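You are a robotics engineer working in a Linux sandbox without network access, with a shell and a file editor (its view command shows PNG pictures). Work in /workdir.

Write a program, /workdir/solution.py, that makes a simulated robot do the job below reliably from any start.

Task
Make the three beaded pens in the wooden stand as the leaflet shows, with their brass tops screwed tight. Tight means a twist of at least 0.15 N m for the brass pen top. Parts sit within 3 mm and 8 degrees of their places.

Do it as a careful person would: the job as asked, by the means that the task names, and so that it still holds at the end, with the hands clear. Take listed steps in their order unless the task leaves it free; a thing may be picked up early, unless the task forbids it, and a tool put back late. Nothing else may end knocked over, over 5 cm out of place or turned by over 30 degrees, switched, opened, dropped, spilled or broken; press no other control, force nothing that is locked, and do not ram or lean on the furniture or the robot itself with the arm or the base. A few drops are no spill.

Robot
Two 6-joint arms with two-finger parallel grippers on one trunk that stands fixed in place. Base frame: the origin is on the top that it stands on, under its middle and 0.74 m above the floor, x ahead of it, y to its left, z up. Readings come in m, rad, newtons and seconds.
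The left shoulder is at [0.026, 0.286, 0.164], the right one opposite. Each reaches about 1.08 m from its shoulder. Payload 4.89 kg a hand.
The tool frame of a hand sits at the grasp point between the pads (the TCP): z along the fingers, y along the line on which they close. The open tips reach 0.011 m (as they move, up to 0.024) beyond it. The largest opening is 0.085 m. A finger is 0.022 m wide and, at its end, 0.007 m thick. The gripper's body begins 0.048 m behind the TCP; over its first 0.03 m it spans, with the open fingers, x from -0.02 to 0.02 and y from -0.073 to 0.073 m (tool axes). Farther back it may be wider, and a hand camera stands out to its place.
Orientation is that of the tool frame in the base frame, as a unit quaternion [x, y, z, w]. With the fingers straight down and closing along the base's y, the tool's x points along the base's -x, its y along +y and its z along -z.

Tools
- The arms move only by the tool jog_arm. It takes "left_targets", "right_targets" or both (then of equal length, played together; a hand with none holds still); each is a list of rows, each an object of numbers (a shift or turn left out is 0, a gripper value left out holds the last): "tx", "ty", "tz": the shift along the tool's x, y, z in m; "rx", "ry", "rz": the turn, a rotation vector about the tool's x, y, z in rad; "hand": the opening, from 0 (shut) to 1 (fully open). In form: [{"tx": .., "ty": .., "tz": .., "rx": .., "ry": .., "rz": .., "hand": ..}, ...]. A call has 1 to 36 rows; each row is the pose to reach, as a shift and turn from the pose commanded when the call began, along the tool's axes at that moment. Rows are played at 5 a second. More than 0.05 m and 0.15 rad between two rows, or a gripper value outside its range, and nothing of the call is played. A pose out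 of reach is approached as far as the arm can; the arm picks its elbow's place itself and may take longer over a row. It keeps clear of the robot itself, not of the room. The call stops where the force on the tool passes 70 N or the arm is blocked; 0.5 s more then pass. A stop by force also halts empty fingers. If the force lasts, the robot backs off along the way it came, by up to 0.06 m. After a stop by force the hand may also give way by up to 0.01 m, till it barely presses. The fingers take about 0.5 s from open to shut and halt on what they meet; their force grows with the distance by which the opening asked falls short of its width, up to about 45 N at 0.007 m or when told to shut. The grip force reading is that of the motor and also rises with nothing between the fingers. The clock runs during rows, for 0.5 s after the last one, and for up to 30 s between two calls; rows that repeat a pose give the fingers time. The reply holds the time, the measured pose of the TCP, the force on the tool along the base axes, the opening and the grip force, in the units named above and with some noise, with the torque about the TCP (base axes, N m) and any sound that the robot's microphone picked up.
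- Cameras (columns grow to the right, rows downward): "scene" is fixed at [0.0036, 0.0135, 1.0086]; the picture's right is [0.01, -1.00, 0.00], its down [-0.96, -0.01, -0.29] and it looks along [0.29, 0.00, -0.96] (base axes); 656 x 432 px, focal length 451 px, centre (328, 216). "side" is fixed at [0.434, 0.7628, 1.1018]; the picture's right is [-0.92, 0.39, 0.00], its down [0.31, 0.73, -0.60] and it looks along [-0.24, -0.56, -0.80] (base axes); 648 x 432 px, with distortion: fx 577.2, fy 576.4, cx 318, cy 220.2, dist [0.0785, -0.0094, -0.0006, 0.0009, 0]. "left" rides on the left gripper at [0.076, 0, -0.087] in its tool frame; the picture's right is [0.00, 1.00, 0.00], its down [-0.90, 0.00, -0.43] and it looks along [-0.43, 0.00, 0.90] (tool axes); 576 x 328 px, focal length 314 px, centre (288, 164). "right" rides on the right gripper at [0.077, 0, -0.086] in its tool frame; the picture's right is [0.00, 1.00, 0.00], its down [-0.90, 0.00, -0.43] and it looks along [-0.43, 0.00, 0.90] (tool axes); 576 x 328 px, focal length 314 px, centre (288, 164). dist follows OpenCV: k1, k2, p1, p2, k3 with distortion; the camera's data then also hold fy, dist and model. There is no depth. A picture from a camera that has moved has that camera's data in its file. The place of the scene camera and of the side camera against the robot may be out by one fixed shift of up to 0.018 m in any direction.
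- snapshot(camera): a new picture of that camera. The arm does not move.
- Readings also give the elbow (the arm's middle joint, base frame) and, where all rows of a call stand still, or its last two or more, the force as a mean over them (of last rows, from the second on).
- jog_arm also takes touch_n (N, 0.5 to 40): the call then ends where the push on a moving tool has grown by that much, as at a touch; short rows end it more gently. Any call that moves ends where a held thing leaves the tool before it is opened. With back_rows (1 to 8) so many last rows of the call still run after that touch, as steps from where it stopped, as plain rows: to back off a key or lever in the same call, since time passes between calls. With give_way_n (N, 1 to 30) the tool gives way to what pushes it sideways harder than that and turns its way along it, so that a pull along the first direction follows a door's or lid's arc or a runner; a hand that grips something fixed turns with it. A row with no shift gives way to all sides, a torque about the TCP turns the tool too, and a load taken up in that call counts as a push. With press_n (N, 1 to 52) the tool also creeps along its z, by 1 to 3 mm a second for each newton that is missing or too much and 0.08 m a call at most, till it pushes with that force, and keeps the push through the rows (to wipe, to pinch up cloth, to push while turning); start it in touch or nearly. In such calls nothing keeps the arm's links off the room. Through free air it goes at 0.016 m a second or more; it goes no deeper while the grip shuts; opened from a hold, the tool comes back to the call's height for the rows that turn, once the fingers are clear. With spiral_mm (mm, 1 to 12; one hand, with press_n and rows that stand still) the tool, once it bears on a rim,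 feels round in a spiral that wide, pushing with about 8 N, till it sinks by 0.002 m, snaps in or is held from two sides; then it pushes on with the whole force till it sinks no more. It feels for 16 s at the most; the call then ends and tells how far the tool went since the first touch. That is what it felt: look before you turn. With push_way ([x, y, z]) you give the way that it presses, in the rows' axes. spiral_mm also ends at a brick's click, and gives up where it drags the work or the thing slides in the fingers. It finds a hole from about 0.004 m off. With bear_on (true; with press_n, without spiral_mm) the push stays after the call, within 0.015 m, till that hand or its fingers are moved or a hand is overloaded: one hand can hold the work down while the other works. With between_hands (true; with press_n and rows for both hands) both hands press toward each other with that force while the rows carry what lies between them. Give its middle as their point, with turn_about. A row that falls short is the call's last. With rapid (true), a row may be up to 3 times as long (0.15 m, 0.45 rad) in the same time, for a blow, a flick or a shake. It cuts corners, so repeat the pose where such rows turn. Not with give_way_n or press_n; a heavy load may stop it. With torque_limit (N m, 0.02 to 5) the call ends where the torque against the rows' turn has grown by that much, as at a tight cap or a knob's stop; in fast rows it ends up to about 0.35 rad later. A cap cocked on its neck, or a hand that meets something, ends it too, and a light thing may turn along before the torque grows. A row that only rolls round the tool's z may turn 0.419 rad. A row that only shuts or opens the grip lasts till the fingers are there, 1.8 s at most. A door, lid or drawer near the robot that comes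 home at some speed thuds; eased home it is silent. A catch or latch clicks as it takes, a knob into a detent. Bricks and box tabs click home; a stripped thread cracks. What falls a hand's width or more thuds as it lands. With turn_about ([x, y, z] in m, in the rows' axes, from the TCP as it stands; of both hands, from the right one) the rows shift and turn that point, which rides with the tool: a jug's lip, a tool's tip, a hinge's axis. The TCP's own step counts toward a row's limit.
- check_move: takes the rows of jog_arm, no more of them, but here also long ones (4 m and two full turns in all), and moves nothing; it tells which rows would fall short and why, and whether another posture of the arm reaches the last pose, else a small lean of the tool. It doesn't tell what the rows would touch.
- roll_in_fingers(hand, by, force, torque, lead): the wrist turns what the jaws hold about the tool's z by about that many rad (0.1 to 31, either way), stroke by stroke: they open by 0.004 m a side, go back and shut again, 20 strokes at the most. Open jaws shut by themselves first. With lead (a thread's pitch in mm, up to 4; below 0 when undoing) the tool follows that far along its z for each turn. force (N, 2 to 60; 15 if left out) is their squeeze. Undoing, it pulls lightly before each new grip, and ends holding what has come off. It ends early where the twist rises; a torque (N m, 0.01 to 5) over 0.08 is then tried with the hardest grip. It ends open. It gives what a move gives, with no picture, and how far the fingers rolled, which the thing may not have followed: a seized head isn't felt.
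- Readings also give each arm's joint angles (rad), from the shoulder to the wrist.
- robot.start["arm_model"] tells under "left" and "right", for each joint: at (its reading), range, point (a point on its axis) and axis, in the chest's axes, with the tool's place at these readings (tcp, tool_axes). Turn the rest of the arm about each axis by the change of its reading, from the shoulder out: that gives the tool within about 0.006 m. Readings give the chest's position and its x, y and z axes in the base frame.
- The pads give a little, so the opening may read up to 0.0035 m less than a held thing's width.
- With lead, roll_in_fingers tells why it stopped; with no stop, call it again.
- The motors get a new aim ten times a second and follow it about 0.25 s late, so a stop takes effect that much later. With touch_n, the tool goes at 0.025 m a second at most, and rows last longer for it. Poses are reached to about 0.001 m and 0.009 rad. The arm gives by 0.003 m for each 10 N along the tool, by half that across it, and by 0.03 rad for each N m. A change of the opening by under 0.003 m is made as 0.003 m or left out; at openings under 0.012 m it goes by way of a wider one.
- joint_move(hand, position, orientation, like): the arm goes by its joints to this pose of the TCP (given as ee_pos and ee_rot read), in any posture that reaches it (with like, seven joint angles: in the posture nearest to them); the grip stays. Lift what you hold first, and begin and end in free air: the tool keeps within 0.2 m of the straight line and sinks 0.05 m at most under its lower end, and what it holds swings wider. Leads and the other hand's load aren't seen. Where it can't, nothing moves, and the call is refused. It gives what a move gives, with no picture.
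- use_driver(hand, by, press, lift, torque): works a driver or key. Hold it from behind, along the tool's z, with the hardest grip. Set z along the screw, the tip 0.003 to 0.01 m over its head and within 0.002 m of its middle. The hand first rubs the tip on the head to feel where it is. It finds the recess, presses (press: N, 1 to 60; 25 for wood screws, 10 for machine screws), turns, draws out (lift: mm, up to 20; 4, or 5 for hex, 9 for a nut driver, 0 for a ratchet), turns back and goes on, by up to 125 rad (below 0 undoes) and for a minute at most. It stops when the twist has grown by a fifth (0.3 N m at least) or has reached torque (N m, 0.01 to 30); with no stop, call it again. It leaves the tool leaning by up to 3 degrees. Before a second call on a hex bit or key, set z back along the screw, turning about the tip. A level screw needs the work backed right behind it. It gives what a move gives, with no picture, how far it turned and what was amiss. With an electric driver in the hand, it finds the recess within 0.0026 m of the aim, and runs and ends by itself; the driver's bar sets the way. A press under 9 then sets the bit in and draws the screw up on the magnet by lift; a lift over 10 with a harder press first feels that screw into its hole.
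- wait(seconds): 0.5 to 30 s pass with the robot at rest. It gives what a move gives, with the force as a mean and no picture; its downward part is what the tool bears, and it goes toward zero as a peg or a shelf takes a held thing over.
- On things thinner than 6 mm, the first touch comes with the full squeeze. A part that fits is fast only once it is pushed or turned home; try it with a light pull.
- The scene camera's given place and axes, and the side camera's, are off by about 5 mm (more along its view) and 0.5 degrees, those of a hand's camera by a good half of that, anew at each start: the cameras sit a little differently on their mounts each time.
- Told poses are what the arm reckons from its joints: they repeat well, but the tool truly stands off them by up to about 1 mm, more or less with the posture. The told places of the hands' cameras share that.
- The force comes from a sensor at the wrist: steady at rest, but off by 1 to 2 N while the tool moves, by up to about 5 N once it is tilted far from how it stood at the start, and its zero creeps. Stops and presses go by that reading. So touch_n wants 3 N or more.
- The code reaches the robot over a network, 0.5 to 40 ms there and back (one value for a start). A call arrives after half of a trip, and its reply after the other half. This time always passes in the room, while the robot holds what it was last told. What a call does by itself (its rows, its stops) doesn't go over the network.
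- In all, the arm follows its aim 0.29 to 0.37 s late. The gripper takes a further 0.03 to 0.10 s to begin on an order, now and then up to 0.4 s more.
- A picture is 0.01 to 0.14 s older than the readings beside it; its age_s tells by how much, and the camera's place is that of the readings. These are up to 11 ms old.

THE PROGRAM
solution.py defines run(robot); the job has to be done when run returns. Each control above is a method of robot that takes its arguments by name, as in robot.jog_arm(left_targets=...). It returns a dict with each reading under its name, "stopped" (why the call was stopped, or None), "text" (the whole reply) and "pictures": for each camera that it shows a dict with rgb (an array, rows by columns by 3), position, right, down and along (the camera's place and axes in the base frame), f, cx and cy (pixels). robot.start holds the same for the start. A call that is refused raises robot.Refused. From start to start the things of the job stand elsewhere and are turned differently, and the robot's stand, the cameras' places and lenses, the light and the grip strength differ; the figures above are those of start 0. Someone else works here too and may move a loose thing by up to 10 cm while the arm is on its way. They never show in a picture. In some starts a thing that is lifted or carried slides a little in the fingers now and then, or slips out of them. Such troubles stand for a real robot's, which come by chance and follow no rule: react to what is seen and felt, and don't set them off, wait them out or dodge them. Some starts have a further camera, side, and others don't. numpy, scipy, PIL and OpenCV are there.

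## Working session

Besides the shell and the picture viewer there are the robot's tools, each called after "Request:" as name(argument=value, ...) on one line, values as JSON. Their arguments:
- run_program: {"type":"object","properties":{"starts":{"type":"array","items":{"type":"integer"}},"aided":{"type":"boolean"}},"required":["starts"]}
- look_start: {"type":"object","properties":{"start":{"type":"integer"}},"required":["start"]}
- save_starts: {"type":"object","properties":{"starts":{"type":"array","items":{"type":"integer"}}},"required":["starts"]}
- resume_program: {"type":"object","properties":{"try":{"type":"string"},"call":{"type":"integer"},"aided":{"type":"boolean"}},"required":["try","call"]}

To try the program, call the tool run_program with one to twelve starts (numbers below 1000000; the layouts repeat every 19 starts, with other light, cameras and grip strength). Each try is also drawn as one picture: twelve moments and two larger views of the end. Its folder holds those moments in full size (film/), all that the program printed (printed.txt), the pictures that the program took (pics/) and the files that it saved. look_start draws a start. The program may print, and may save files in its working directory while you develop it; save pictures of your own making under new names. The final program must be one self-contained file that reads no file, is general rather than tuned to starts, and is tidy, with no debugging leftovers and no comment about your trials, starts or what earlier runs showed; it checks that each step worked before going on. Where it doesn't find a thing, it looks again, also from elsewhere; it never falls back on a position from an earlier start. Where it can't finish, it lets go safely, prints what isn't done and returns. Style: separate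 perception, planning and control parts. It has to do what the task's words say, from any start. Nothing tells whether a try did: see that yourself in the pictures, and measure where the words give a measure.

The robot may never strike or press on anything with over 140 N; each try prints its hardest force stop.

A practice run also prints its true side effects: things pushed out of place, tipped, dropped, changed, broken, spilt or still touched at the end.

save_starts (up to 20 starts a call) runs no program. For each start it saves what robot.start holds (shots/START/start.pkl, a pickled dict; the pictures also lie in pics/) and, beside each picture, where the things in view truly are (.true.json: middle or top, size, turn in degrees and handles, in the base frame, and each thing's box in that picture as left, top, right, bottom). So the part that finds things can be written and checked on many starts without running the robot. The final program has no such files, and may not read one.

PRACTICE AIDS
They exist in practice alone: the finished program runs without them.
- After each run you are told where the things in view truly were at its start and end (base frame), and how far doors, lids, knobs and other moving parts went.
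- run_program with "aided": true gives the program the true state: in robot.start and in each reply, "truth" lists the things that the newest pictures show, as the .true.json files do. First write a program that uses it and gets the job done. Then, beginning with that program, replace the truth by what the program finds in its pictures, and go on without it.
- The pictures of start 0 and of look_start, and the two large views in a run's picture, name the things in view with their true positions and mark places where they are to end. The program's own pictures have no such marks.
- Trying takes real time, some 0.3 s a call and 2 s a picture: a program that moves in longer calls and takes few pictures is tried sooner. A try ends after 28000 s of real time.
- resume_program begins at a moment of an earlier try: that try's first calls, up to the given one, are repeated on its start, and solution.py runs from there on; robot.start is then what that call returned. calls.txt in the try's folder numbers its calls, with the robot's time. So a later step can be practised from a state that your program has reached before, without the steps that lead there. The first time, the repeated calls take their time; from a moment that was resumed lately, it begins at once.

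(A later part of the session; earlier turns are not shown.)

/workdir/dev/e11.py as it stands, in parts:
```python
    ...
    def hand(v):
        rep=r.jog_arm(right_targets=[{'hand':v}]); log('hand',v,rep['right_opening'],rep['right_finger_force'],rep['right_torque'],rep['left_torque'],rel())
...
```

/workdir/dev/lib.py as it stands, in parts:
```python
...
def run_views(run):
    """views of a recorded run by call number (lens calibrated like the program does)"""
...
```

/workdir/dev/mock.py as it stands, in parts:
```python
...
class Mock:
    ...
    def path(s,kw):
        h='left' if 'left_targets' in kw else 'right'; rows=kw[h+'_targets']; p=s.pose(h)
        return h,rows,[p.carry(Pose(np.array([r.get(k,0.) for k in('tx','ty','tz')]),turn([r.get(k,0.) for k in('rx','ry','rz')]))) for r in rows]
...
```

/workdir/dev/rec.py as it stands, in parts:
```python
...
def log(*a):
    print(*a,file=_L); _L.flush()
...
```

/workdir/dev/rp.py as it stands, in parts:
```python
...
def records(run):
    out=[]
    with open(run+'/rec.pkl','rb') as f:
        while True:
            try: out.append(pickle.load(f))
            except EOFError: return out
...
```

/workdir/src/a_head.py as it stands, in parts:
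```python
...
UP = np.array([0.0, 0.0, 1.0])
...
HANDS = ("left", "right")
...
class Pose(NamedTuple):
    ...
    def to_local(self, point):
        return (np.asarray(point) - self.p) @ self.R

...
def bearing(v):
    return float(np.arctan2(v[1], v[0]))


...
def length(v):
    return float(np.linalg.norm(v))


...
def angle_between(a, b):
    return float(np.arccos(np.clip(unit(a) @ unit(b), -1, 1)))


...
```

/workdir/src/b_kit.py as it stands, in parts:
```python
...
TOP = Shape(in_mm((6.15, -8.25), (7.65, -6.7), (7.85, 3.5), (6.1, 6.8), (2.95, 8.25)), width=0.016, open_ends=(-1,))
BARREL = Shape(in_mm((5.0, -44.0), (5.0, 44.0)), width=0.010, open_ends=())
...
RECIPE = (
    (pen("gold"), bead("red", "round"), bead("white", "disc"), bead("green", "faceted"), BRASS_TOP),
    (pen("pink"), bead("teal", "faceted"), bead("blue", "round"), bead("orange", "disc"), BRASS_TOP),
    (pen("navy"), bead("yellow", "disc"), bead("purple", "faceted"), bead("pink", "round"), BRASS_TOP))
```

```bash
cd /workdir; dev/C 024_start17 272 278; cat dev/spy.py 2>/dev/null | head -120
```

```text
#272 snapshot {'camera': 'left'}
#273 jog_arm {'left_targets': "2 rows last {'tx': 0.0003, 'ty': -0.0002, 'tz': 0.0059}"}
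   t 421.6 [0.243, 0.1425, 0.0604] F [-0.3, -0.3, 0.4] T [0.04, -0.05, 0.01] o 0.03
#274 jog_arm {'left_targets': "12 rows last {'tx': 0.0006, 'ty': -0.0001, 'tz': 0.0341}", 'touch_n': 5.0}
   t 424.6 [0.2433, 0.1414, 0.0264] F [0.3, -0.5, 0.3] T [0.08, 0.04, 0.01] o 0.03
#275 jog_arm {'left_targets': '1 rows last {}'}
   t 425.6 [0.2433, 0.1414, 0.0264] F [0.1, -0.1, 0.5] T [0.02, 0.01, 0.01] o 0.0
#276 jog_arm {'left_targets': "1 rows last {'hand': 0.2931}"}
   t 426.6 [0.2433, 0.1414, 0.0264] F [0.0, -0.2, 0.5] T [0.04, 0.0, 0.01] o 0.0248
#277 jog_arm {'left_targets': "9 rows last {'ty': -0.0002, 'tz': -0.06}"}
   t 429.0 [0.2427, 0.1416, 0.0861] F [0.2, -0.3, 0.0] T [0.04, 0.02, 0.0] o 0.0248
#278 check_move {'left_targets': "36 rows last {'tx': -0.2914, 'ty': -0.0467, 'tz': -0.2737, 'rx': -0.0022, 'ry': 0.0022, 'rz': 1.391}"}
    every row is in reach
# ---- dev spy: logs results of perception and steps ----
def _mm(v): return '['+' '.join('%.1f'%(1000*x) for x in v)+']'
_R=[None]
def _truth(kind,near):
    r=_R[0]
    if not r or not r.truth: return None
    nm='top' if kind.shape is TOP else (('blue' if kind.colour=='navy' else kind.colour)+' beadable' if kind.shape is BARREL else kind.name)
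    c=[t for t in r.truth if nm in t['name']]
    if not c: return None
    return min(c,key=lambda t:length(np.array(t['centre'])-near))
def _err(kind,pose,up=0):
    p=pose.to_base(UP*(0.0235 if kind.shape is BARREL else 0))
    t=_truth(kind,p)
    return '' if t is None else ' ERR'+_mm(p-t['centre'])+' ttilt %s'%t.get('tilt')
def _fit(f): return '%s tilt %.1f sup %.2f hits %.0f'%(_mm(f.pose.p),np.degrees(angle_between(f.pose.R[:,2],UP)),f.support,f.hits)
def _spy(owner,name,show):
    fn=owner[name] if isinstance(owner,dict) else getattr(owner,name)
    def w(*a,**k):
        try: r=fn(*a,**k)
        except Trouble as e:
            if not getattr(e,'_l',0): log('  #%d t%.0f %s TROUBLE %s'%(_R[0].n,_R[0].t,name,e)); e._l=1
            raise
        try: s=show(r,*a,**k)
        except Exception as e: s='spyfail %r'%e
        if s is not None: log('  #%d t%.0f %s %s'%(_R[0].n,_R[0].t,name,s))
        return r
    if isinstance(owner,dict): owner[name]=w
    else: setattr(owner,name,w)
_G=globals()
_spy(_G,'study_part',lambda f,v,k,*a:'%s n%d %s%s'%(k.name,len(v),_fit(f),_err(k,f.pose)))
_spy(_G,'study_pen',lambda f,v,k,*a:'%s %s%s'%(k.name,_fit(f),_err(k,f.pose)))
_spy(_G,'shift_of',lambda r,v,t:'None' if r is None else _mm(r)+_err(t.kind,t.pose.moved(r)))
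_spy(_G,'study_held',lambda f,v,h:'was %s now %s%s'%(_mm(h.pose.p),_fit(f),_err(h.kind,v[-1].hand.carry(f.pose))))
_spy(_G,'study_last',lambda r,v,so,st,*a:'%s n%d %s%s'%(st[-1].name,len(v),_fit(r[0]),_err(st[-1],r[0].pose)))
_spy(_G,'study_rod',lambda r,v,so,st:'None' if r is None else 'tip '+_mm(r.to_base(PEN_END*UP))+_err(st[0],r))
_spy(_G,'fit_stand',lambda f,v,g:_fit(f)+' d'+_mm(f.pose.p-g.p))
_spy(_G,'barrel_aside',lambda r,*a:'None' if r is None else _mm(r))
_spy(_G,'reaches',lambda r,ar,sc,th,*a:'%s %d'%(th.kind.name,len(r))+(' %s cost %.1f'%(r[0].hand,r[0].grasp.cost) if r else ''))
_spy(Scene,'take_in',lambda r,s,v:'%d views; '%len(v)+', '.join('%s %s'%(t.kind.name,_mm(t.pose.p[:2])) for t in s.loose))
_spy(Rig,'feel_along',lambda r,s,h,p,w,st,*a:'%s went %.1f of %.1f z %.1f off %s F %s %s'%(h,r*1000,st[-1][0]*1000,1000*s.pose(h).p[2],_mm((s.pose(h).p-p.p-r*w)@p.R[:,:2]),s.reading[h+'_contact_force'],(s.reading['stopped'] or '')[:18]))
_spy(Rig,'agrees',lambda r,*a:None if r else 'NO')
_spy(Fitter,'take',lambda r,s,t:'%s opening %.1f'%(r,1000*s.rig.opening(r)))
_spy(Tightener,'spin',lambda r,s,h,a:None if r else 'stopped (span %.1f) z %.1f'%(a,1000*s.rig.pose(h).p[2]))
_spy(Tightener,'wring',lambda r,s,h,*a:'%.3f'%r)
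_spy(Fitter,'add',lambda r,s,i:'DONE %s cpu %.0f'%(s.scene.stacks[i][-1].name,_tm.process_time()))
_spy(Tightener,'tighten',lambda r,s,i:'DONE %d'%i)
_spy(Tightener,'straighten',lambda r,s,i:'DONE %d'%i)
_spy(Tightener,'hold_barrel',lambda r,s,i:'%s span %.1f'%(r.holder,r.yaws[0]-r.yaws[1]))
_spy(Crew,'recount',lambda r,s,i:'%d -> %d'%(i,len(s.scene.stacks[i])))
_spy(Fitter,'set_down',lambda *a:'')
_spy(Job,'regroup',lambda *a:'')
_spy(Crew,'survey',lambda *a:None)
_spy(Rig,'jog',lambda r,s,h,rows,**k:'STOP '+s.reading['text'].split('\n')[-1][:200]+' | '+str(r)[:150] if (r and not k) or 'out of reach' in s.reading['text'] or 'heard' in s.reading['text'] else None)
_spy(Room,'detours',lambda *a:'')
_run=run
def run(robot):
    _R[0]=_Rec(robot)
    try: _run(_R[0])
    except Exception: log(_tb.format_exc()); print(_tb.format_exc()[-300:])
    log('END calls %d t %.0f'%(_R[0].n,_R[0].t))
```

```bash
cd /workdir; grep -n -E "#2(6[0-9]|7[0-9]|8[0-9]|9[0-9]) |#3[0-2][0-9] " runs/024_start17/log.txt | cut -c1-220; dev/S 024_start17 268 300
```

```text
115:  #262 t408 study_last purple faceted bead n1 [389.9 42.0 113.1] tilt 0.0 sup 0.74 hits 28 ERR[-0.1 -0.0 0.1] ttilt 0
116:  #262 t408 add DONE purple faceted bead cpu 51
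117:  #262 t408 reaches green faceted bead 973 left cost 0.3
118:  #269 t417 study_part green faceted bead n2 [242.9 141.8 6.9] tilt 1.7 sup 0.79 hits 107 ERR[-0.1 -0.2 -0.1] ttilt 0
119:  #269 t417 reaches green faceted bead 958 left cost 0.3
120:  #272 t421 shift_of [0.1 0.0 0.0] ERR[0.0 -0.1 0.0] ttilt 0
121:  #274 t425 feel_along left went 33.9 of 34.0 z 26.4 off [0.4 -0.4] F [0.3, -0.5, 0.3] 
122:  #275 t426 take TROUBLE the fingers missed the green faceted bead
123:  #314 t469 fit_stand [353.3 -12.2 0.0] tilt 0.0 sup 0.45 hits 477 d[1.3 -0.2 0.0]
124:  #314 t469 take_in 10 views; green faceted bead [184.0 148.0], brass top [294.0 -300.0], brass top [332.0 -280.0], brass top [354.0 -240.0], orange disc bead [408.0 298.0], pink round bead [354.0 254.0]
125:  #322 t487 fit_stand [353.5 -12.4 0.0] tilt 0.0 sup 0.49 hits 207 d[0.1 -0.2 0.0]
126:  #322 t487 study_last green faceted bead n2 [317.2 -65.8 129.0] tilt 0.0 sup 0.00 hits 0 ERR[131.2 -211.8 122.0] ttilt 0
127:  #322 t487 study_last white disc bead n2 [317.2 -65.8 117.0] tilt 0.0 sup 0.85 hits 73 ERR[0.2 0.2 0.0] ttilt 0
128:  #322 t487 recount 0 -> 3
129:  #322 t487 regroup 
130:  #322 t487 reaches green faceted bead 826 left cost 0.3
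[269, 272, 284, 287, 290, 293, 296]
```

```bash
cd /workdir; grep -h study_held runs/024_start*/log.txt | cut -c1-170 | awk '{print}' | python3 -c "
import sys,re
import numpy as np
rows=[]
for l in sys.stdin:
    m=re.search(r'was \[(.*?)\] now \[(.*?)\] tilt (\S+) sup (\S+) hits (\S+)(?: ERR\[(.*?)\])?',l)
    if not m: print(l); continue
    a=np.array(m[1].split(),float); b=np.array(m[2].split(),float)
    e=np.array(m[6].split(),float) if m[6] else np.zeros(3)
    rows.append([*(b-a),float(m[3]),float(m[4]),*e])
    if np.abs(b-a).max()>1.2 or np.abs(e).max()>1.3 or float(m[4])<0.5: print(l.strip())
print(len(rows))
"
```

```text
#324 t554 study_held was [0.3 0.0 17.7] now [-1.2 -0.1 17.7] tilt 176.2 sup 0.35 hits 44 ERR[1.9 -1.4 -2.5] ttilt 0
#44 t76 study_held was [0.5 0.0 49.3] now [0.5 0.1 49.3] tilt 179.8 sup 0.98 hits 31 ERR[-1.4 0.6 -0.1] ttilt 0
#201 t324 study_held was [0.4 -0.0 18.4] now [-0.5 0.2 18.4] tilt 179.4 sup 0.59 hits 70 ERR[-0.5 1.1 -1.8] ttilt 0
#356 t574 study_held was [0.2 0.0 18.0] now [-1.0 0.0 18.0] tilt 177.6 sup 0.66 hits 65 ERR[-0.4 1.9 -1.2] ttilt 0
#410 t658 study_held was [-0.1 -0.0 19.1] now [-2.2 0.1 19.1] tilt 177.4 sup 0.56 hits 64 ERR[-2.2 0.2 -2.9] ttilt 0
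165
```

```bash
cd /workdir; grep -E "#(324 t554|201 t324|356 t574|410 t658) study_held" runs/024_start*/log.txt | cut -c1-60; for r in $(grep -l -E "#(324 t554|201 t324|356 t574|410 t658) study_held" runs/024_start*/log.txt); do echo $r; grep -B3 -A7 -E "#(324 t554|201 t324|356 t574|410 t658) study_held" $r | cut -c1-170; done
```

```text
runs/024_start1/log.txt:  #324 t554 study_held was [0.3 0.0 
runs/024_start7/log.txt:  #201 t324 study_held was [0.4 -0.0
runs/024_start9/log.txt:  #356 t574 study_held was [0.2 0.0 
runs/024_start9/log.txt:  #410 t658 study_held was [-0.1 -0.
runs/024_start1/log.txt
  #314 t538 shift_of [0.7 0.1 0.0] ERR[0.6 0.4 0.0] ttilt 0
  #316 t543 feel_along left went 33.9 of 34.0 z 35.7 off [-0.3 -0.4] F [0.4, 0.1, 0.4] 
  #318 t546 take left opening 22.8
  #324 t554 study_held was [0.3 0.0 17.7] now [-1.2 -0.1 17.7] tilt 176.2 sup 0.35 hits 44 ERR[1.9 -1.4 -2.5] ttilt 0
  #324 t554 fit_stand [284.0 -7.9 0.0] tilt 0.0 sup 0.45 hits 191 d[0.5 -0.8 0.0]
  #324 t554 study_last blue round bead n2 [284.1 -7.7 118.1] tilt 0.0 sup 0.67 hits 38 ERR[0.1 -0.7 0.1] ttilt 0
  #324 t554 study_rod tip [284.1 -7.6 143.1] ERR[0.9 -0.8 0.6] ttilt 0
  #327 t561 feel_along left went 22.0 of 22.5 z 147.8 off [-0.1 -0.1] F [0.1, 0.5, 0.3] 
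  #330 t565 study_last orange disc bead n1 [283.5 -7.1 131.0] tilt 0.0 sup 0.93 hits 40 ERR[0.5 -0.1 0.0] ttilt 0
  #330 t565 add DONE orange disc bead cpu 66
  #330 t565 reaches pink round bead 680 left cost 0.2
runs/024_start7/log.txt
  #187 t298 shift_of [-0.4 0.4 0.0] ERR[-0.4 0.2 0.0] ttilt 0
  #189 t302 feel_along right went 34.8 of 34.0 z 25.5 off [-0.4 0.2] F [0.4, 0.2, 0.6] 
  #191 t306 take right opening 20.0
  #201 t324 study_held was [0.4 -0.0 18.4] now [-0.5 0.2 18.4] tilt 179.4 sup 0.59 hits 70 ERR[-0.5 1.1 -1.8] ttilt 0
  #201 t324 fit_stand [309.2 -5.8 0.0] tilt 0.0 sup 0.66 hits 258 d[-0.2 0.7 0.0]
  #201 t324 study_last pink pen n2 [309.5 -6.5 52.0] tilt 0.4 sup 0.80 hits 26 ERR[0.6 -0.7 0.5] ttilt 0
  #201 t324 study_rod tip [309.8 -7.0 143.0] ERR[0.6 -0.7 0.5] ttilt 0
  #204 t330 feel_along right went 5.5 of 52.5 z 166.9 off [-0.3 -0.3] F [0.3, 0.0, 1.0] stopped in row 9 (
  #208 t337 feel_along right went 5.7 of 52.5 z 166.7 off [0.2 -0.3] F [0.7, 0.1, 1.3] stopped in row 10 
  #212 t346 feel_along right went 52.3 of 52.5 z 120.1 off [0.4 -0.7] F [0.8, -0.3, 1.0] 
  #215 t350 study_last teal faceted bead n1 [309.0 -5.3 103.0] tilt 0.0 sup 0.79 hits 29 ERR[-0.0 0.7 0.0] ttilt 0
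runs/024_start9/log.txt
  #343 t550 feel_along right went 34.0 of 34.0 z 25.9 off [-0.2 -0.3] F [0.2, -0.6, -1.3] 
  #345 t553 take right opening 17.2
  #345 t553 detours 
  #356 t574 study_held was [0.2 0.0 18.0] now [-1.0 0.0 18.0] tilt 177.6 sup 0.66 hits 65 ERR[-0.4 1.9 -1.2] ttilt 0
  #356 t574 fit_stand [328.4 0.1 0.0] tilt 0.0 sup 0.63 hits 247 d[0.8 0.7 0.0]
  #356 t574 study_last teal faceted bead n2 [328.1 -0.3 103.1] tilt 0.0 sup 0.89 hits 60 ERR[0.1 0.7 0.1] ttilt 0
  #356 t574 study_rod tip [328.1 -0.5 143.1] ERR[0.3 0.9 0.6] ttilt 0
  #359 t582 feel_along right went 38.5 of 38.5 z 134.6 off [0.5 -0.4] F [0.3, -0.5, 0.8] 
  #362 t585 study_last blue round bead n1 [328.3 -0.5 118.0] tilt 0.0 sup 0.74 hits 20 ERR[0.3 0.5 0.0] ttilt 0
  #362 t585 add DONE blue round bead cpu 79
  #362 t585 reaches purple faceted bead 635 left cost 0.4
--
  #400 t642 shift_of [-0.4 -0.3 0.0] ERR[-0.1 0.1 0.0] ttilt 0
  #402 t647 feel_along left went 34.2 of 34.0 z 26.1 off [0.1 0.1] F [0.0, 0.3, -0.2] 
  #404 t650 take left opening 20.0
  #410 t658 study_held was [-0.1 -0.0 19.1] now [-2.2 0.1 19.1] tilt 177.4 sup 0.56 hits 64 ERR[-2.2 0.2 -2.9] ttilt 0
  #410 t658 fit_stand [328.7 -0.5 0.0] tilt 0.0 sup 0.52 hits 200 d[0.3 0.4 0.0]
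  #410 t658 study_last white disc bead n2 [331.2 64.3 117.2] tilt 0.0 sup 0.96 hits 76 ERR[0.2 0.3 0.2] ttilt 0
  #410 t658 study_rod tip [331.0 64.4 143.2] ERR[-0.2 0.5 0.7] ttilt 0
  #413 t665 feel_along left went 26.0 of 26.5 z 147.4 off [-0.0 -0.6] F [0.0, 0.0, 0.2] 
  #416 t668 study_last green faceted bead n1 [331.8 64.6 129.1] tilt 0.0 sup 0.73 hits 28 ERR[-0.2 -0.4 0.1] ttilt 0
  #416 t668 add DONE green faceted bead cpu 89
  #416 t668 reaches orange disc bead 989 left cost 0.6
```

```bash
cd /workdir; cat > tmp/slide.py <<'E'
import sys; sys.path.insert(0,'dev')
from lib import *
import re
for run,nm,a,b in (('024_start1','orange disc',314,330),('024_start7','teal fac',187,215),('024_start9','blue round',340,362),('024_start9','green fac',400,416)):
    r=records('/workdir/runs/'+run); last=r[0][2]
    print(run,nm)
    for i,(n,kw,rep) in enumerate(r):
        if isinstance(rep,dict) and 'left_ee_pos' in rep: last=rep
        if a<=i<=b and isinstance(rep,dict) and rep.get('truth'):
            t=[t for t in rep['truth'] if nm in t['name']]
            if not t: continue
            c=np.array(t[0]['centre'])
            h=min(HANDS,key=lambda h:length(c-last[h+'_ee_pos']))
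            P=Pose(np.array(last[h+'_ee_pos']),Rotation.from_quat(last[h+'_ee_rot']).as_matrix())
            print('  ',i,n,h,np.round(1000*P.to_local(c),1),{k:v for k,v in t[0].items() if k in('tilt','turn','size')},'o',last[h+'_opening'],'yaw %.0f'%np.degrees(bearing(-P.R[:,0])))
E
python3 tmp/slide.py
```

```text
024_start1 orange disc
   314 snapshot left [-0.4 -0.9 57.7] {'size': [0.024, 0.023, 0.01], 'tilt': 0} o 0.04 yaw -15
   315 jog_arm left [ 0.5 -0.6 51.6] {'size': [0.024, 0.023, 0.01], 'tilt': 0} o 0.032 yaw -15
   316 jog_arm left [ 0.8 -0.2 17.7] {'size': [0.024, 0.023, 0.01], 'tilt': 0} o 0.032 yaw -15
   317 jog_arm left [ 0.8 -0.2 17.7] {'size': [0.024, 0.023, 0.01], 'tilt': 0} o 0.0228 yaw -15
   318 jog_arm left [ 0.4 -0.4 17.2] {'size': [0.024, 0.023, 0.01], 'tilt': 0} o 0.0228 yaw -15
   319 check_move left [ 0.4 -0.4 17.2] {'size': [0.024, 0.023, 0.01], 'tilt': 0} o 0.0228 yaw -15
   320 jog_arm left [ 1.  -0.2 18. ] {'size': [0.024, 0.023, 0.01], 'tilt': 0} o 0.0228 yaw -105
   321 snapshot left [ 1.  -0.2 18. ] {'size': [0.024, 0.023, 0.01], 'tilt': 0} o 0.0228 yaw -105
   322 check_move left [ 1.  -0.2 18. ] {'size': [0.024, 0.023, 0.01], 'tilt': 0} o 0.0228 yaw -105
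   323 jog_arm left [ 1.1 -0.5 15.2] {'size': [0.024, 0.023, 0.01], 'tilt': 0} o 0.0228 yaw -45
   324 snapshot left [ 1.1 -0.5 15.2] {'size': [0.024, 0.023, 0.01], 'tilt': 0} o 0.0228 yaw -45
   325 jog_arm left [ 0.5 -0.5 15.7] {'size': [0.024, 0.023, 0.01], 'tilt': 4} o 0.0228 yaw -45
   326 jog_arm left [ 1.1 -0.3 15.3] {'size': [0.024, 0.023, 0.01], 'tilt': 4} o 0.0228 yaw -45
   327 jog_arm left [ 0.3 -0.2 15.9] {'size': [0.024, 0.023, 0.01], 'tilt': 4} o 0.0228 yaw -45
   328 jog_arm left [ 0.2 -0.2 16.9] {'size': [0.024, 0.023, 0.01], 'tilt': 0} o 0.0316 yaw -45
   329 jog_arm left [-4.2  0.2 75. ] {'size': [0.024, 0.023, 0.01], 'tilt': 0} o 0.0316 yaw -45
   330 snapshot left [-4.2  0.2 75. ] {'size': [0.024, 0.023, 0.01], 'tilt': 0} o 0.0316 yaw -45
024_start7 teal fac
   187 snapshot right [ 0.1  0.1 59.9] {'size': [0.023, 0.02, 0.014], 'tilt': 0} o 0.0396 yaw 157
   188 jog_arm right [ 0.1  0.1 53.8] {'size': [0.023, 0.02, 0.014], 'tilt': 0} o 0.0304 yaw 157
   189 jog_arm right [ 0.8 -0.2 18.5] {'size': [0.023, 0.02, 0.014], 'tilt': 0} o 0.0304 yaw 157
   190 jog_arm right [ 0.8 -0.2 18.4] {'size': [0.023, 0.02, 0.014], 'tilt': 0} o 0.02 yaw 157
   191 jog_arm right [ 1.3 -0.4 18.9] {'size': [0.023, 0.02, 0.014], 'tilt': 0} o 0.02 yaw 157
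   192 check_move right [ 1.3 -0.4 18.9] {'size': [0.023, 0.02, 0.014], 'tilt': 0} o 0.02 yaw 157
   193 jog_arm right [ 0.4  0.6 17.8] {'size': [0.023, 0.02, 0.014], 'tilt': 0} o 0.02 yaw 0
   194 check_move right [ 0.4  0.6 17.8] {'size': [0.023, 0.02, 0.014], 'tilt': 0} o 0.02 yaw 0
   195 jog_arm right [ 0.6  0.5 17.9] {'size': [0.023, 0.02, 0.014], 'tilt': 0} o 0.02 yaw 0
   196 check_move right [ 0.6  0.5 17.9] {'size': [0.023, 0.02, 0.014], 'tilt': 0} o 0.02 yaw 0
   197 jog_arm right [ 1.  -0.4 17.1] {'size': [0.023, 0.02, 0.014], 'tilt': 1} o 0.02 yaw 60
   198 snapshot right [ 1.  -0.4 17.1] {'size': [0.023, 0.02, 0.014], 'tilt': 1} o 0.02 yaw 60
   199 check_move right [ 1.  -0.4 17.1] {'size': [0.023, 0.02, 0.014], 'tilt': 1} o 0.02 yaw 60
   200 jog_arm right [ 0.7  0.3 16.6] {'size': [0.023, 0.02, 0.014], 'tilt': 0} o 0.02 yaw 120
   201 snapshot right [ 0.7  0.3 16.6] {'size': [0.023, 0.02, 0.014], 'tilt': 0} o 0.02 yaw 120
   202 jog_arm right [ 0.9 -0.3 16.6] {'size': [0.023, 0.02, 0.014], 'tilt': 0} o 0.02 yaw 120
   203 jog_arm right [ 0.7 -0.4 16.9] {'size': [0.023, 0.02, 0.014], 'tilt': 0} o 0.02 yaw 120
   204 jog_arm right [ 1.2  0.1 16.9] {'size': [0.023, 0.02, 0.014], 'tilt': 0} o 0.02 yaw 120
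   205 jog_arm right [ 1.3 -0.1 17.1] {'size': [0.023, 0.02, 0.014], 'tilt': 0} o 0.02 yaw 120
   206 jog_arm right [ 1.   0.  17.4] {'size': [0.023, 0.02, 0.014], 'tilt': 0} o 0.02 yaw 120
   207 jog_arm right [ 1.2  0.  17.3] {'size': [0.023, 0.02, 0.014], 'tilt': 0} o 0.02 yaw 120
   208 jog_arm right [ 0.9 -0.4 16.7] {'size': [0.023, 0.02, 0.014], 'tilt': 0} o 0.02 yaw 120
   209 jog_arm right [ 0.9 -0.6 17.2] {'size': [0.023, 0.02, 0.014], 'tilt': 0} o 0.02 yaw 120
   210 jog_arm right [ 1.1  0.5 16.9] {'size': [0.023, 0.02, 0.014], 'tilt': 0} o 0.02 yaw 120
   211 jog_arm right [ 1.6  0.1 17.2] {'size': [0.023, 0.02, 0.014], 'tilt': 0} o 0.02 yaw 120
   212 jog_arm right [ 1.1 -0.1 17.1] {'size': [0.023, 0.02, 0.014], 'tilt': 0} o 0.02 yaw 120
   213 jog_arm right [-0.7  1.1 17. ] {'size': [0.023, 0.02, 0.014], 'tilt': 0} o 0.0289 yaw 120
   214 jog_arm right [ -1.3   0.3 105.2] {'size': [0.023, 0.02, 0.014], 'tilt': 0} o 0.0289 yaw 120
   215 snapshot right [ -1.3   0.3 105.2] {'size': [0.023, 0.02, 0.014], 'tilt': 0} o 0.0289 yaw 120
024_start9 blue round
   340 jog_arm right [-0.7  0.5 58.3] {'size': [0.018, 0.017, 0.016], 'tilt': 0} o 0.04 yaw 179
   341 snapshot right [-0.7  0.5 58.3] {'size': [0.018, 0.017, 0.016], 'tilt': 0} o 0.04 yaw 179
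   342 jog_arm right [-0.5  0.2 51.5] {'size': [0.018, 0.017, 0.016], 'tilt': 0} o 0.0252 yaw 179
   343 jog_arm right [ 0.1  0.8 17.9] {'size': [0.018, 0.017, 0.016], 'tilt': 0} o 0.0252 yaw 179
   344 jog_arm right [ 0.1  0.8 18. ] {'size': [0.018, 0.017, 0.016], 'tilt': 0} o 0.0172 yaw 179
   345 jog_arm right [ 0.6  0.6 18.1] {'size': [0.018, 0.017, 0.016], 'tilt': 0} o 0.0172 yaw 179
   346 check_move right [ 0.6  0.6 18.1] {'size': [0.018, 0.017, 0.016], 'tilt': 0} o 0.0172 yaw 179
   347 jog_arm right [ 0.4  1.1 16.2] {'size': [0.018, 0.017, 0.016], 'tilt': 0} o 0.0172 yaw 124
   348 jog_arm right [ 1.3  0.4 16.6] {'size': [0.018, 0.017, 0.016], 'tilt': 0} o 0.0172 yaw -0
   349 check_move right [ 1.3  0.4 16.6] {'size': [0.018, 0.017, 0.016], 'tilt': 0} o 0.0172 yaw -0
   350 jog_arm right [ 1.4  0.3 16.6] {'size': [0.018, 0.017, 0.016], 'tilt': 0} o 0.0172 yaw -0
   351 check_move right [ 1.4  0.3 16.6] {'size': [0.018, 0.017, 0.016], 'tilt': 0} o 0.0172 yaw -0
   352 jog_arm right [ 0.7  0.2 16.3] {'size': [0.018, 0.017, 0.016], 'tilt': 0} o 0.0172 yaw 60
   353 snapshot right [ 0.7  0.2 16.3] {'size': [0.018, 0.017, 0.016], 'tilt': 0} o 0.0172 yaw 60
   354 check_move right [ 0.7  0.2 16.3] {'size': [0.018, 0.017, 0.016], 'tilt': 0} o 0.0172 yaw 60
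   355 jog_arm right [ 0.9  0.6 16.8] {'size': [0.018, 0.017, 0.016], 'tilt': 0} o 0.0172 yaw 120
   356 snapshot right [ 0.9  0.6 16.8] {'size': [0.018, 0.017, 0.016], 'tilt': 0} o 0.0172 yaw 120
   357 jog_arm right [ 0.7  0.1 16.4] {'size': [0.018, 0.017, 0.016], 'tilt': 2} o 0.0172 yaw 120
   358 jog_arm right [ 0.8  0.1 16.8] {'size': [0.018, 0.017, 0.016], 'tilt': 2} o 0.0172 yaw 120
   359 jog_arm right [ 0.5  0.5 16.6] {'size': [0.018, 0.017, 0.016], 'tilt': 2} o 0.0172 yaw 120
   360 jog_arm right [-1.   0.8 16.5] {'size': [0.018, 0.017, 0.016], 'tilt': 0} o 0.026 yaw 120
   361 jog_arm right [-3.2  1.7 90.3] {'size': [0.018, 0.017, 0.016], 'tilt': 0} o 0.026 yaw 120
   362 snapshot right [-3.2  1.7 90.3] {'size': [0.018, 0.017, 0.016], 'tilt': 0} o 0.026 yaw 120
024_start9 green fac
   400 snapshot left [-0.5 -0.2 58.7] {'size': [0.023, 0.02, 0.014], 'tilt': 0} o 0.04 yaw 175
   401 jog_arm left [ 0.4 -0.  54. ] {'size': [0.023, 0.02, 0.014], 'tilt': 0} o 0.03 yaw 175
   402 jog_arm left [-0.  -0.1 19.1] {'size': [0.023, 0.02, 0.014], 'tilt': 0} o 0.03 yaw 175
   403 jog_arm left [-0.  -0.  19.1] {'size': [0.023, 0.02, 0.014], 'tilt': 0} o 0.02 yaw 175
   404 jog_arm left [-0.4  0.4 19. ] {'size': [0.023, 0.02, 0.014], 'tilt': 0} o 0.02 yaw 175
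   405 check_move left [-0.4  0.4 19. ] {'size': [0.023, 0.02, 0.014], 'tilt': 0} o 0.02 yaw 175
   406 jog_arm left [ 0.1 -0.1 15.6] {'size': [0.023, 0.02, 0.014], 'tilt': 0} o 0.0196 yaw -120
   407 snapshot left [ 0.1 -0.1 15.6] {'size': [0.023, 0.02, 0.014], 'tilt': 0} o 0.0196 yaw -120
   408 check_move left [ 0.1 -0.1 15.6] {'size': [0.023, 0.02, 0.014], 'tilt': 0} o 0.0196 yaw -120
   409 jog_arm left [-0.   0.3 16.2] {'size': [0.023, 0.02, 0.014], 'tilt': 0} o 0.0196 yaw -180
   410 snapshot left [-0.   0.3 16.2] {'size': [0.023, 0.02, 0.014], 'tilt': 0} o 0.0196 yaw -180
   411 jog_arm left [ 0.2  0.5 16.4] {'size': [0.023, 0.02, 0.014], 'tilt': 3} o 0.0196 yaw -180
   412 jog_arm left [ 0.1  0.6 15.7] {'size': [0.023, 0.02, 0.014], 'tilt': 3} o 0.0196 yaw -180
   413 jog_arm left [-0.2  0.1 15.4] {'size': [0.023, 0.02, 0.014], 'tilt': 3} o 0.0196 yaw -180
   414 jog_arm left [-1.3  1.1 18.4] {'size': [0.023, 0.02, 0.014], 'tilt': 0} o 0.0288 yaw -180
   415 jog_arm left [-4.2  0.1 80. ] {'size': [0.023, 0.02, 0.014], 'tilt': 0} o 0.0288 yaw -180
   416 snapshot left [-4.2  0.1 80. ] {'size': [0.023, 0.02, 0.014], 'tilt': 0} o 0.0288 yaw -180
```

```bash
cd /workdir; cat > tmp/heldset.py <<'E'
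# collect (view pair, kind, as-gripped pose, truth in tool frame) for all study_held calls of run 024
import sys; sys.path.insert(0,'dev')
from lib import *
import re,glob,pickle
out=[]
for d in sorted(glob.glob('runs/024_start*')):
    run=d.split('/')[1]
    L=open(d+'/log.txt').read().split('\n')
    V=run_views(run); r=records('/workdir/'+d)
    name=None
    for l in L:
        m=re.search(r'reaches (.*?) \d+ (left|right)',l)
        if m: name=m[1]
        m=re.search(r'#(\d+) t\d+ study_held was \[(.*?)\]',l)
        if not m: continue
        n=int(m[1]); i=V.numbers.index(n); pair=V.numbers[i-1:i+1]
        kind=[k for p in RECIPE for k in p if k.name==name][0]
        v=V[n]; was=np.array(m[2].split(),float)/1000
        nm='top' if kind.shape is TOP else (('blue' if kind.colour=='navy' else kind.colour)+' beadable' if kind.shape is BARREL else kind.name)
        tr=[]
        for k in pair:
            c=[t for t in V[k].truth if nm in t['name']]
            t=min(c,key=lambda t:length(np.array(t['centre'])-V[k].hand.p))
            tr.append((V[k].hand.to_local(t['centre']),t.get('tilt')))
        out.append(dict(run=run,pair=pair,name=name,was=was,truth=tr,pitch=angle_between(v.hand.R[:,2],-UP)))
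pickle.dump(out,open('tmp/heldset.pkl','wb')); print(len(out))
for o in out:
    if 'pen' in o['name']: print(o['run'],o['pair'],o['name'],np.round(1000*o['was'],1),[(np.round(1000*t,1).tolist(),k) for t,k in o['truth']])
E
python3 tmp/heldset.py
```

```text
165
024_start1 [41, 44] gold pen [-0.3  0.  49.1] [([0.0, -0.6, 25.5], 0), ([0.3, -0.3, 25.7], 0)]
024_start1 [67, 70] pink pen [-0.  -0.  49.2] [([0.2, 0.4, 25.8], 0), ([0.4, 0.3, 25.8], 0)]
024_start1 [93, 96] navy pen [ 0.3 -0.  48.5] [([0.2, -0.6, 24.8], 0), ([-0.5, -0.1, 24.6], 0)]
024_start14 [41, 44] gold pen [ 0.5 -0.  49. ] [([0.5, 0.2, 25.6], 0), ([1.1, 0.1, 26.1], 0)]
024_start14 [67, 70] pink pen [ 0.3  0.  49.1] [([-0.1, 0.3, 25.4], 0), ([0.3, -0.3, 25.7], 0)]
024_start14 [93, 96] navy pen [ 0.1 -0.  48.5] [([0.7, -0.1, 24.9], 0), ([0.2, 0.6, 24.9], 0)]
024_start16 [41, 44] gold pen [-0.5  0.  49.4] [([-0.3, 0.5, 25.9], 0), ([-0.7, 0.3, 25.8], 0)]
024_start16 [67, 70] pink pen [ 0.1 -0.  49.1] [([0.3, -0.3, 25.4], 0), ([0.2, -0.1, 25.6], 0)]
024_start16 [93, 96] navy pen [ 0.7 -0.  49.1] [([1.0, -0.1, 25.2], 0), ([0.1, -0.1, 25.5], 0)]
024_start17 [43, 46] gold pen [ 0.2 -0.  49.1] [([0.6, -0.2, 26.8], 0), ([-0.6, 0.4, 26.7], 0)]
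024_start17 [69, 72] pink pen [-0.6 -0.  49.5] [([-0.4, 0.6, 26.1], 1), ([-0.6, 0.4, 25.6], 0)]
024_start17 [95, 98] navy pen [-0.  -0.  48.9] [([0.4, 0.2, 25.5], 0), ([-0.2, 0.3, 25.2], 0)]
024_start18 [43, 46] gold pen [ 0.2 -0.  49.3] [([-0.5, -0.1, 26.2], 0), ([0.2, 0.5, 26.1], 0)]
024_start18 [69, 72] pink pen [-0.1 -0.  49.2] [([-0.2, 0.1, 25.4], 0), ([-0.0, -0.2, 25.5], 0)]
024_start18 [95, 98] navy pen [ 0.   0.  49.4] [([-0.3, 0.2, 26.0], 0), ([0.6, -0.6, 26.6], 0)]
024_start2 [43, 46] gold pen [-0.2 -0.  49.3] [([-0.6, -0.8, 26.1], 1), ([0.4, 0.1, 25.8], 0)]
024_start2 [69, 72] pink pen [ 0.2  0.  48.8] [([0.2, 1.0, 25.4], 1), ([1.2, 0.5, 25.2], 0)]
024_start2 [207, 210] navy pen [-0.1 -0.  49.3] [([0.3, -0.5, 25.6], 0), ([-0.5, 0.1, 25.3], 1)]
024_start3 [41, 44] gold pen [ 0.6 -0.  49.4] [([1.0, -0.2, 25.6], 0), ([0.3, 0.1, 25.7], 0)]
024_start3 [67, 70] pink pen [-0.  -0.  49.3] [([0.1, -0.4, 26.1], 0), ([-0.3, 0.5, 25.2], 0)]
024_start3 [93, 96] navy pen [-0.1 -0.  49.3] [([0.2, 0.4, 25.9], 1), ([0.1, 0.0, 26.2], 0)]
024_start4 [40, 43] gold pen [-0.1 -0.  49.5] [([0.0, 0.0, 26.2], 1), ([-0.0, 0.2, 25.8], 0)]
024_start4 [66, 69] pink pen [-0.9 -0.  49.1] [([0.2, 0.0, 25.7], 0), ([-0.7, 0.0, 25.3], 0)]
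024_start4 [137, 140] navy pen [-0.2 -0.  49.5] [([0.4, -0.3, 25.7], 0), ([0.4, 0.5, 26.3], 0)]
024_start5 [41, 44] gold pen [ 0.5  0.  49.3] [([-0.3, 0.1, 25.4], 0), ([-0.9, -0.5, 25.7], 0)]
024_start5 [112, 115] pink pen [ 0.2  0.  48.9] [([0.6, -1.0, 25.4], 0), ([0.9, -0.1, 25.5], 0)]
024_start5 [138, 141] navy pen [ 0.4  0.  48.7] [([1.4, -0.3, 25.3], 1), ([1.3, 0.8, 25.2], 0)]
024_start7 [41, 44] gold pen [-0.3 -0.  49.3] [([0.2, 0.2, 26.4], 0), ([-0.3, -0.3, 26.0], 0)]
024_start7 [67, 70] pink pen [-0.3  0.  48.8] [([-0.7, 0.0, 25.3], 0), ([-0.1, 0.5, 25.9], 0)]
024_start7 [138, 141] navy pen [-0.   0.  48.9] [([0.7, 0.1, 25.1], 0), ([-0.2, 0.3, 25.4], 0)]
024_start9 [41, 44] gold pen [ 0.5 -0.  49.4] [([1.0, -0.6, 25.6], 0), ([0.2, 0.1, 25.7], 0)]
024_start9 [67, 70] pink pen [-0.3  0.  49.5] [([-0.0, -0.3, 25.9], 0), ([-1.2, -0.5, 26.2], 0)]
024_start9 [138, 141] navy pen [ 0.1 -0.  49.3] [([0.8, 0.4, 26.2], 0), ([0.6, 0.7, 25.9], 0)]
```

```bash
cd /workdir; grep -h -E "study_pen" runs/024_start*/log.txt | awk '{print $4,$(NF-8),$(NF-7),$(NF-6),$(NF-5)}' | sort | awk '{printf "%s:%s ", $1,$3}'; echo; grep -E "shift_of None" runs/024_start*/log.txt; python3 - <<'E'
import sys; sys.path.insert(0,'dev')
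from lib import *
ims=[]
for run,ns in (('024_start2',(82,85)),('024_start1',(44,)),('024_start0',None)):
    V=run_views(run)
    if ns is None: print(V.numbers); break
    print(run,[n for n in V.numbers if n<100])
    ims+=[V[n].rgb.astype(np.uint8) for n in ns]
E
grep -E "DROP|LIES|CLOSE" runs/024_start0/log.txt | cut -c1-200
```

```text
gold:1.36 gold:1.37 gold:1.37 gold:1.46 gold:1.47 gold:1.47 gold:1.48 gold:1.48 gold:1.51 gold:1.57 gold:1.59 gold:1.59 navy:0.05 navy:0.26 navy:0.43 navy:0.55 navy:0.56 navy:0.82 navy:0.90 navy:0.92 navy:0.93 navy:1.02 navy:1.11 navy:1.14 navy:1.16 navy:1.18 navy:1.30 navy:1.44 navy:1.53 navy:1.55 navy:1.61 pink:0.73 pink:0.80 pink:0.95 pink:0.96 pink:0.96 pink:0.96 pink:0.96 pink:0.96 pink:0.96 pink:1.10 pink:1.19 pink:1.45 pink:1.61 
runs/024_start2/log.txt:  #143 t218 shift_of None
runs/024_start4/log.txt:  #85 t136 shift_of None
runs/024_start5/log.txt:  #60 t99 shift_of None
runs/024_start7/log.txt:  #86 t140 shift_of None
runs/024_start9/log.txt:  #86 t136 shift_of None
024_start2 [7, 10, 13, 19, 22, 25, 30, 33, 36, 43, 46, 52, 56, 59, 62, 69, 72, 78, 82, 85, 90, 93, 99]
024_start1 [7, 10, 13, 19, 22, 25, 28, 31, 34, 41, 44, 50, 54, 57, 60, 67, 70, 76, 80, 83, 86, 93, 96]
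[7, 10, 13, 19, 22, 25, 30, 33, 36, 43, 46, 52, 55, 58, 61, 64, 70, 73, 76, 79, 82, 87, 90, 93, 98, 101, 104, 111, 114, 120, 123, 126, 129, 132, 138, 141, 144, 147, 150, 154, 157, 160, 163, 166, 169, 176, 179, 185, 188, 191, 197, 200, 203, 206, 209, 212, 217, 221, 224, 236, 239, 245, 248, 251, 254, 257, 263, 266, 269, 272, 275, 280, 283, 286, 293, 296, 302, 305, 308, 311, 314, 320, 323, 326, 329, 332, 337, 340, 343, 350, 353, 359, 362, 365, 371, 374, 377, 382, 385, 388, 399, 402, 408, 411, 414, 417, 420, 426, 429, 432, 435, 438]
DROP gold pen [360.0 0.0 0.0] heard: thud
LIES {'name': 'gold beadable pen', 'centre': [0.361, 0.053, 0.005], 'size': [0.01, 0.01, 0.135], 'yaw': 165.0, 'tilt': 90, 'foot_top_z': [-0.001, 0.011]}
CLOSE 87 gold pen
CLOSE 90 gold pen
CLOSE 93 gold pen
DROP pink pen [360.0 -120.0 0.0] heard: thud
LIES {'name': 'pink beadable pen', 'centre': [0.363, -0.057, 0.005], 'size': [0.01, 0.01, 0.135], 'yaw': 169.0, 'tilt': 90, 'foot_top_z': [-0.002, 0.012]}
CLOSE 154 pink pen
CLOSE 157 pink pen
CLOSE 160 pink pen
DROP navy pen [320.0 80.0 0.0] chest axes: [[1.0, 0.0, 0.0], [0.0, 1.0, 0.0], [0.0, 0.0, 1.0]]
LIES {'name': 'blue beadable pen', 'centre': [0.319, 0.005, 0.005], 'size': [0.01, 0.01, 0.135], 'yaw': -159.0, 'tilt': 90, 'foot_top_z': [-0.002, 0.012]}
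CLOSE 206 navy pen
CLOSE 209 navy pen
CLOSE 212 navy pen
DROP red round bead [300.0 -60.0 0.0] heard: thud
LIES {'name': 'red round bead', 'centre': [0.258, -0.081, 0.008], 'size': [0.018, 0.017, 0.016], 'yaw': -64.0, 'tilt': 0, 'foot_top_z': [0.0, 0.016]}
DROP white disc bead [300.0 -120.0 0.0] heard: thud
LIES {'name': 'white disc bead', 'centre': [0.295, -0.101, 0.005], 'size': [0.024, 0.023, 0.01], 'yaw': 150.0, 'tilt': 0, 'foot_top_z': [0.0, 0.01]}
DROP brass top [360.0 40.0 0.0] chest axes: [[1.0, 0.0, 0.0], [0.0, 1.0, 0.0], [0.0, 0.0, 1.0]]
LIES {'name': 'brass pen top', 'centre': [0.402, 0.024, 0.008], 'size': [0.016, 0.016, 0.016], 'yaw': -51.0, 'tilt': 159, 'foot_top_z': [-0.003, 0.019]}
DROP green faceted bead [360.0 100.0 0.0] heard: thud
LIES {'name': 'green faceted bead', 'centre': [0.355, 0.1, 0.007], 'size': [0.023, 0.02, 0.014], 'yaw': -32.0, 'tilt': 0, 'foot_top_z': [0.0, 0.014]}
```

```bash
cd /workdir; python3 - <<'E'
import sys; sys.path.insert(0,'dev')
from lib import *
ims=[]
for run,ns in (('024_start2',(82,85,143)),('024_start1',(41,70,96)),('024_start0',(87,157,209))):
    V=run_views(run)
    ims+=[V[n].rgb.astype(np.uint8) for n in ns]
cv2.imwrite('tmp/a.png',np.vstack([np.hstack(ims[i:i+3]) for i in range(0,9,3)])[...,::-1])
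E
```

```text
(no output)
```

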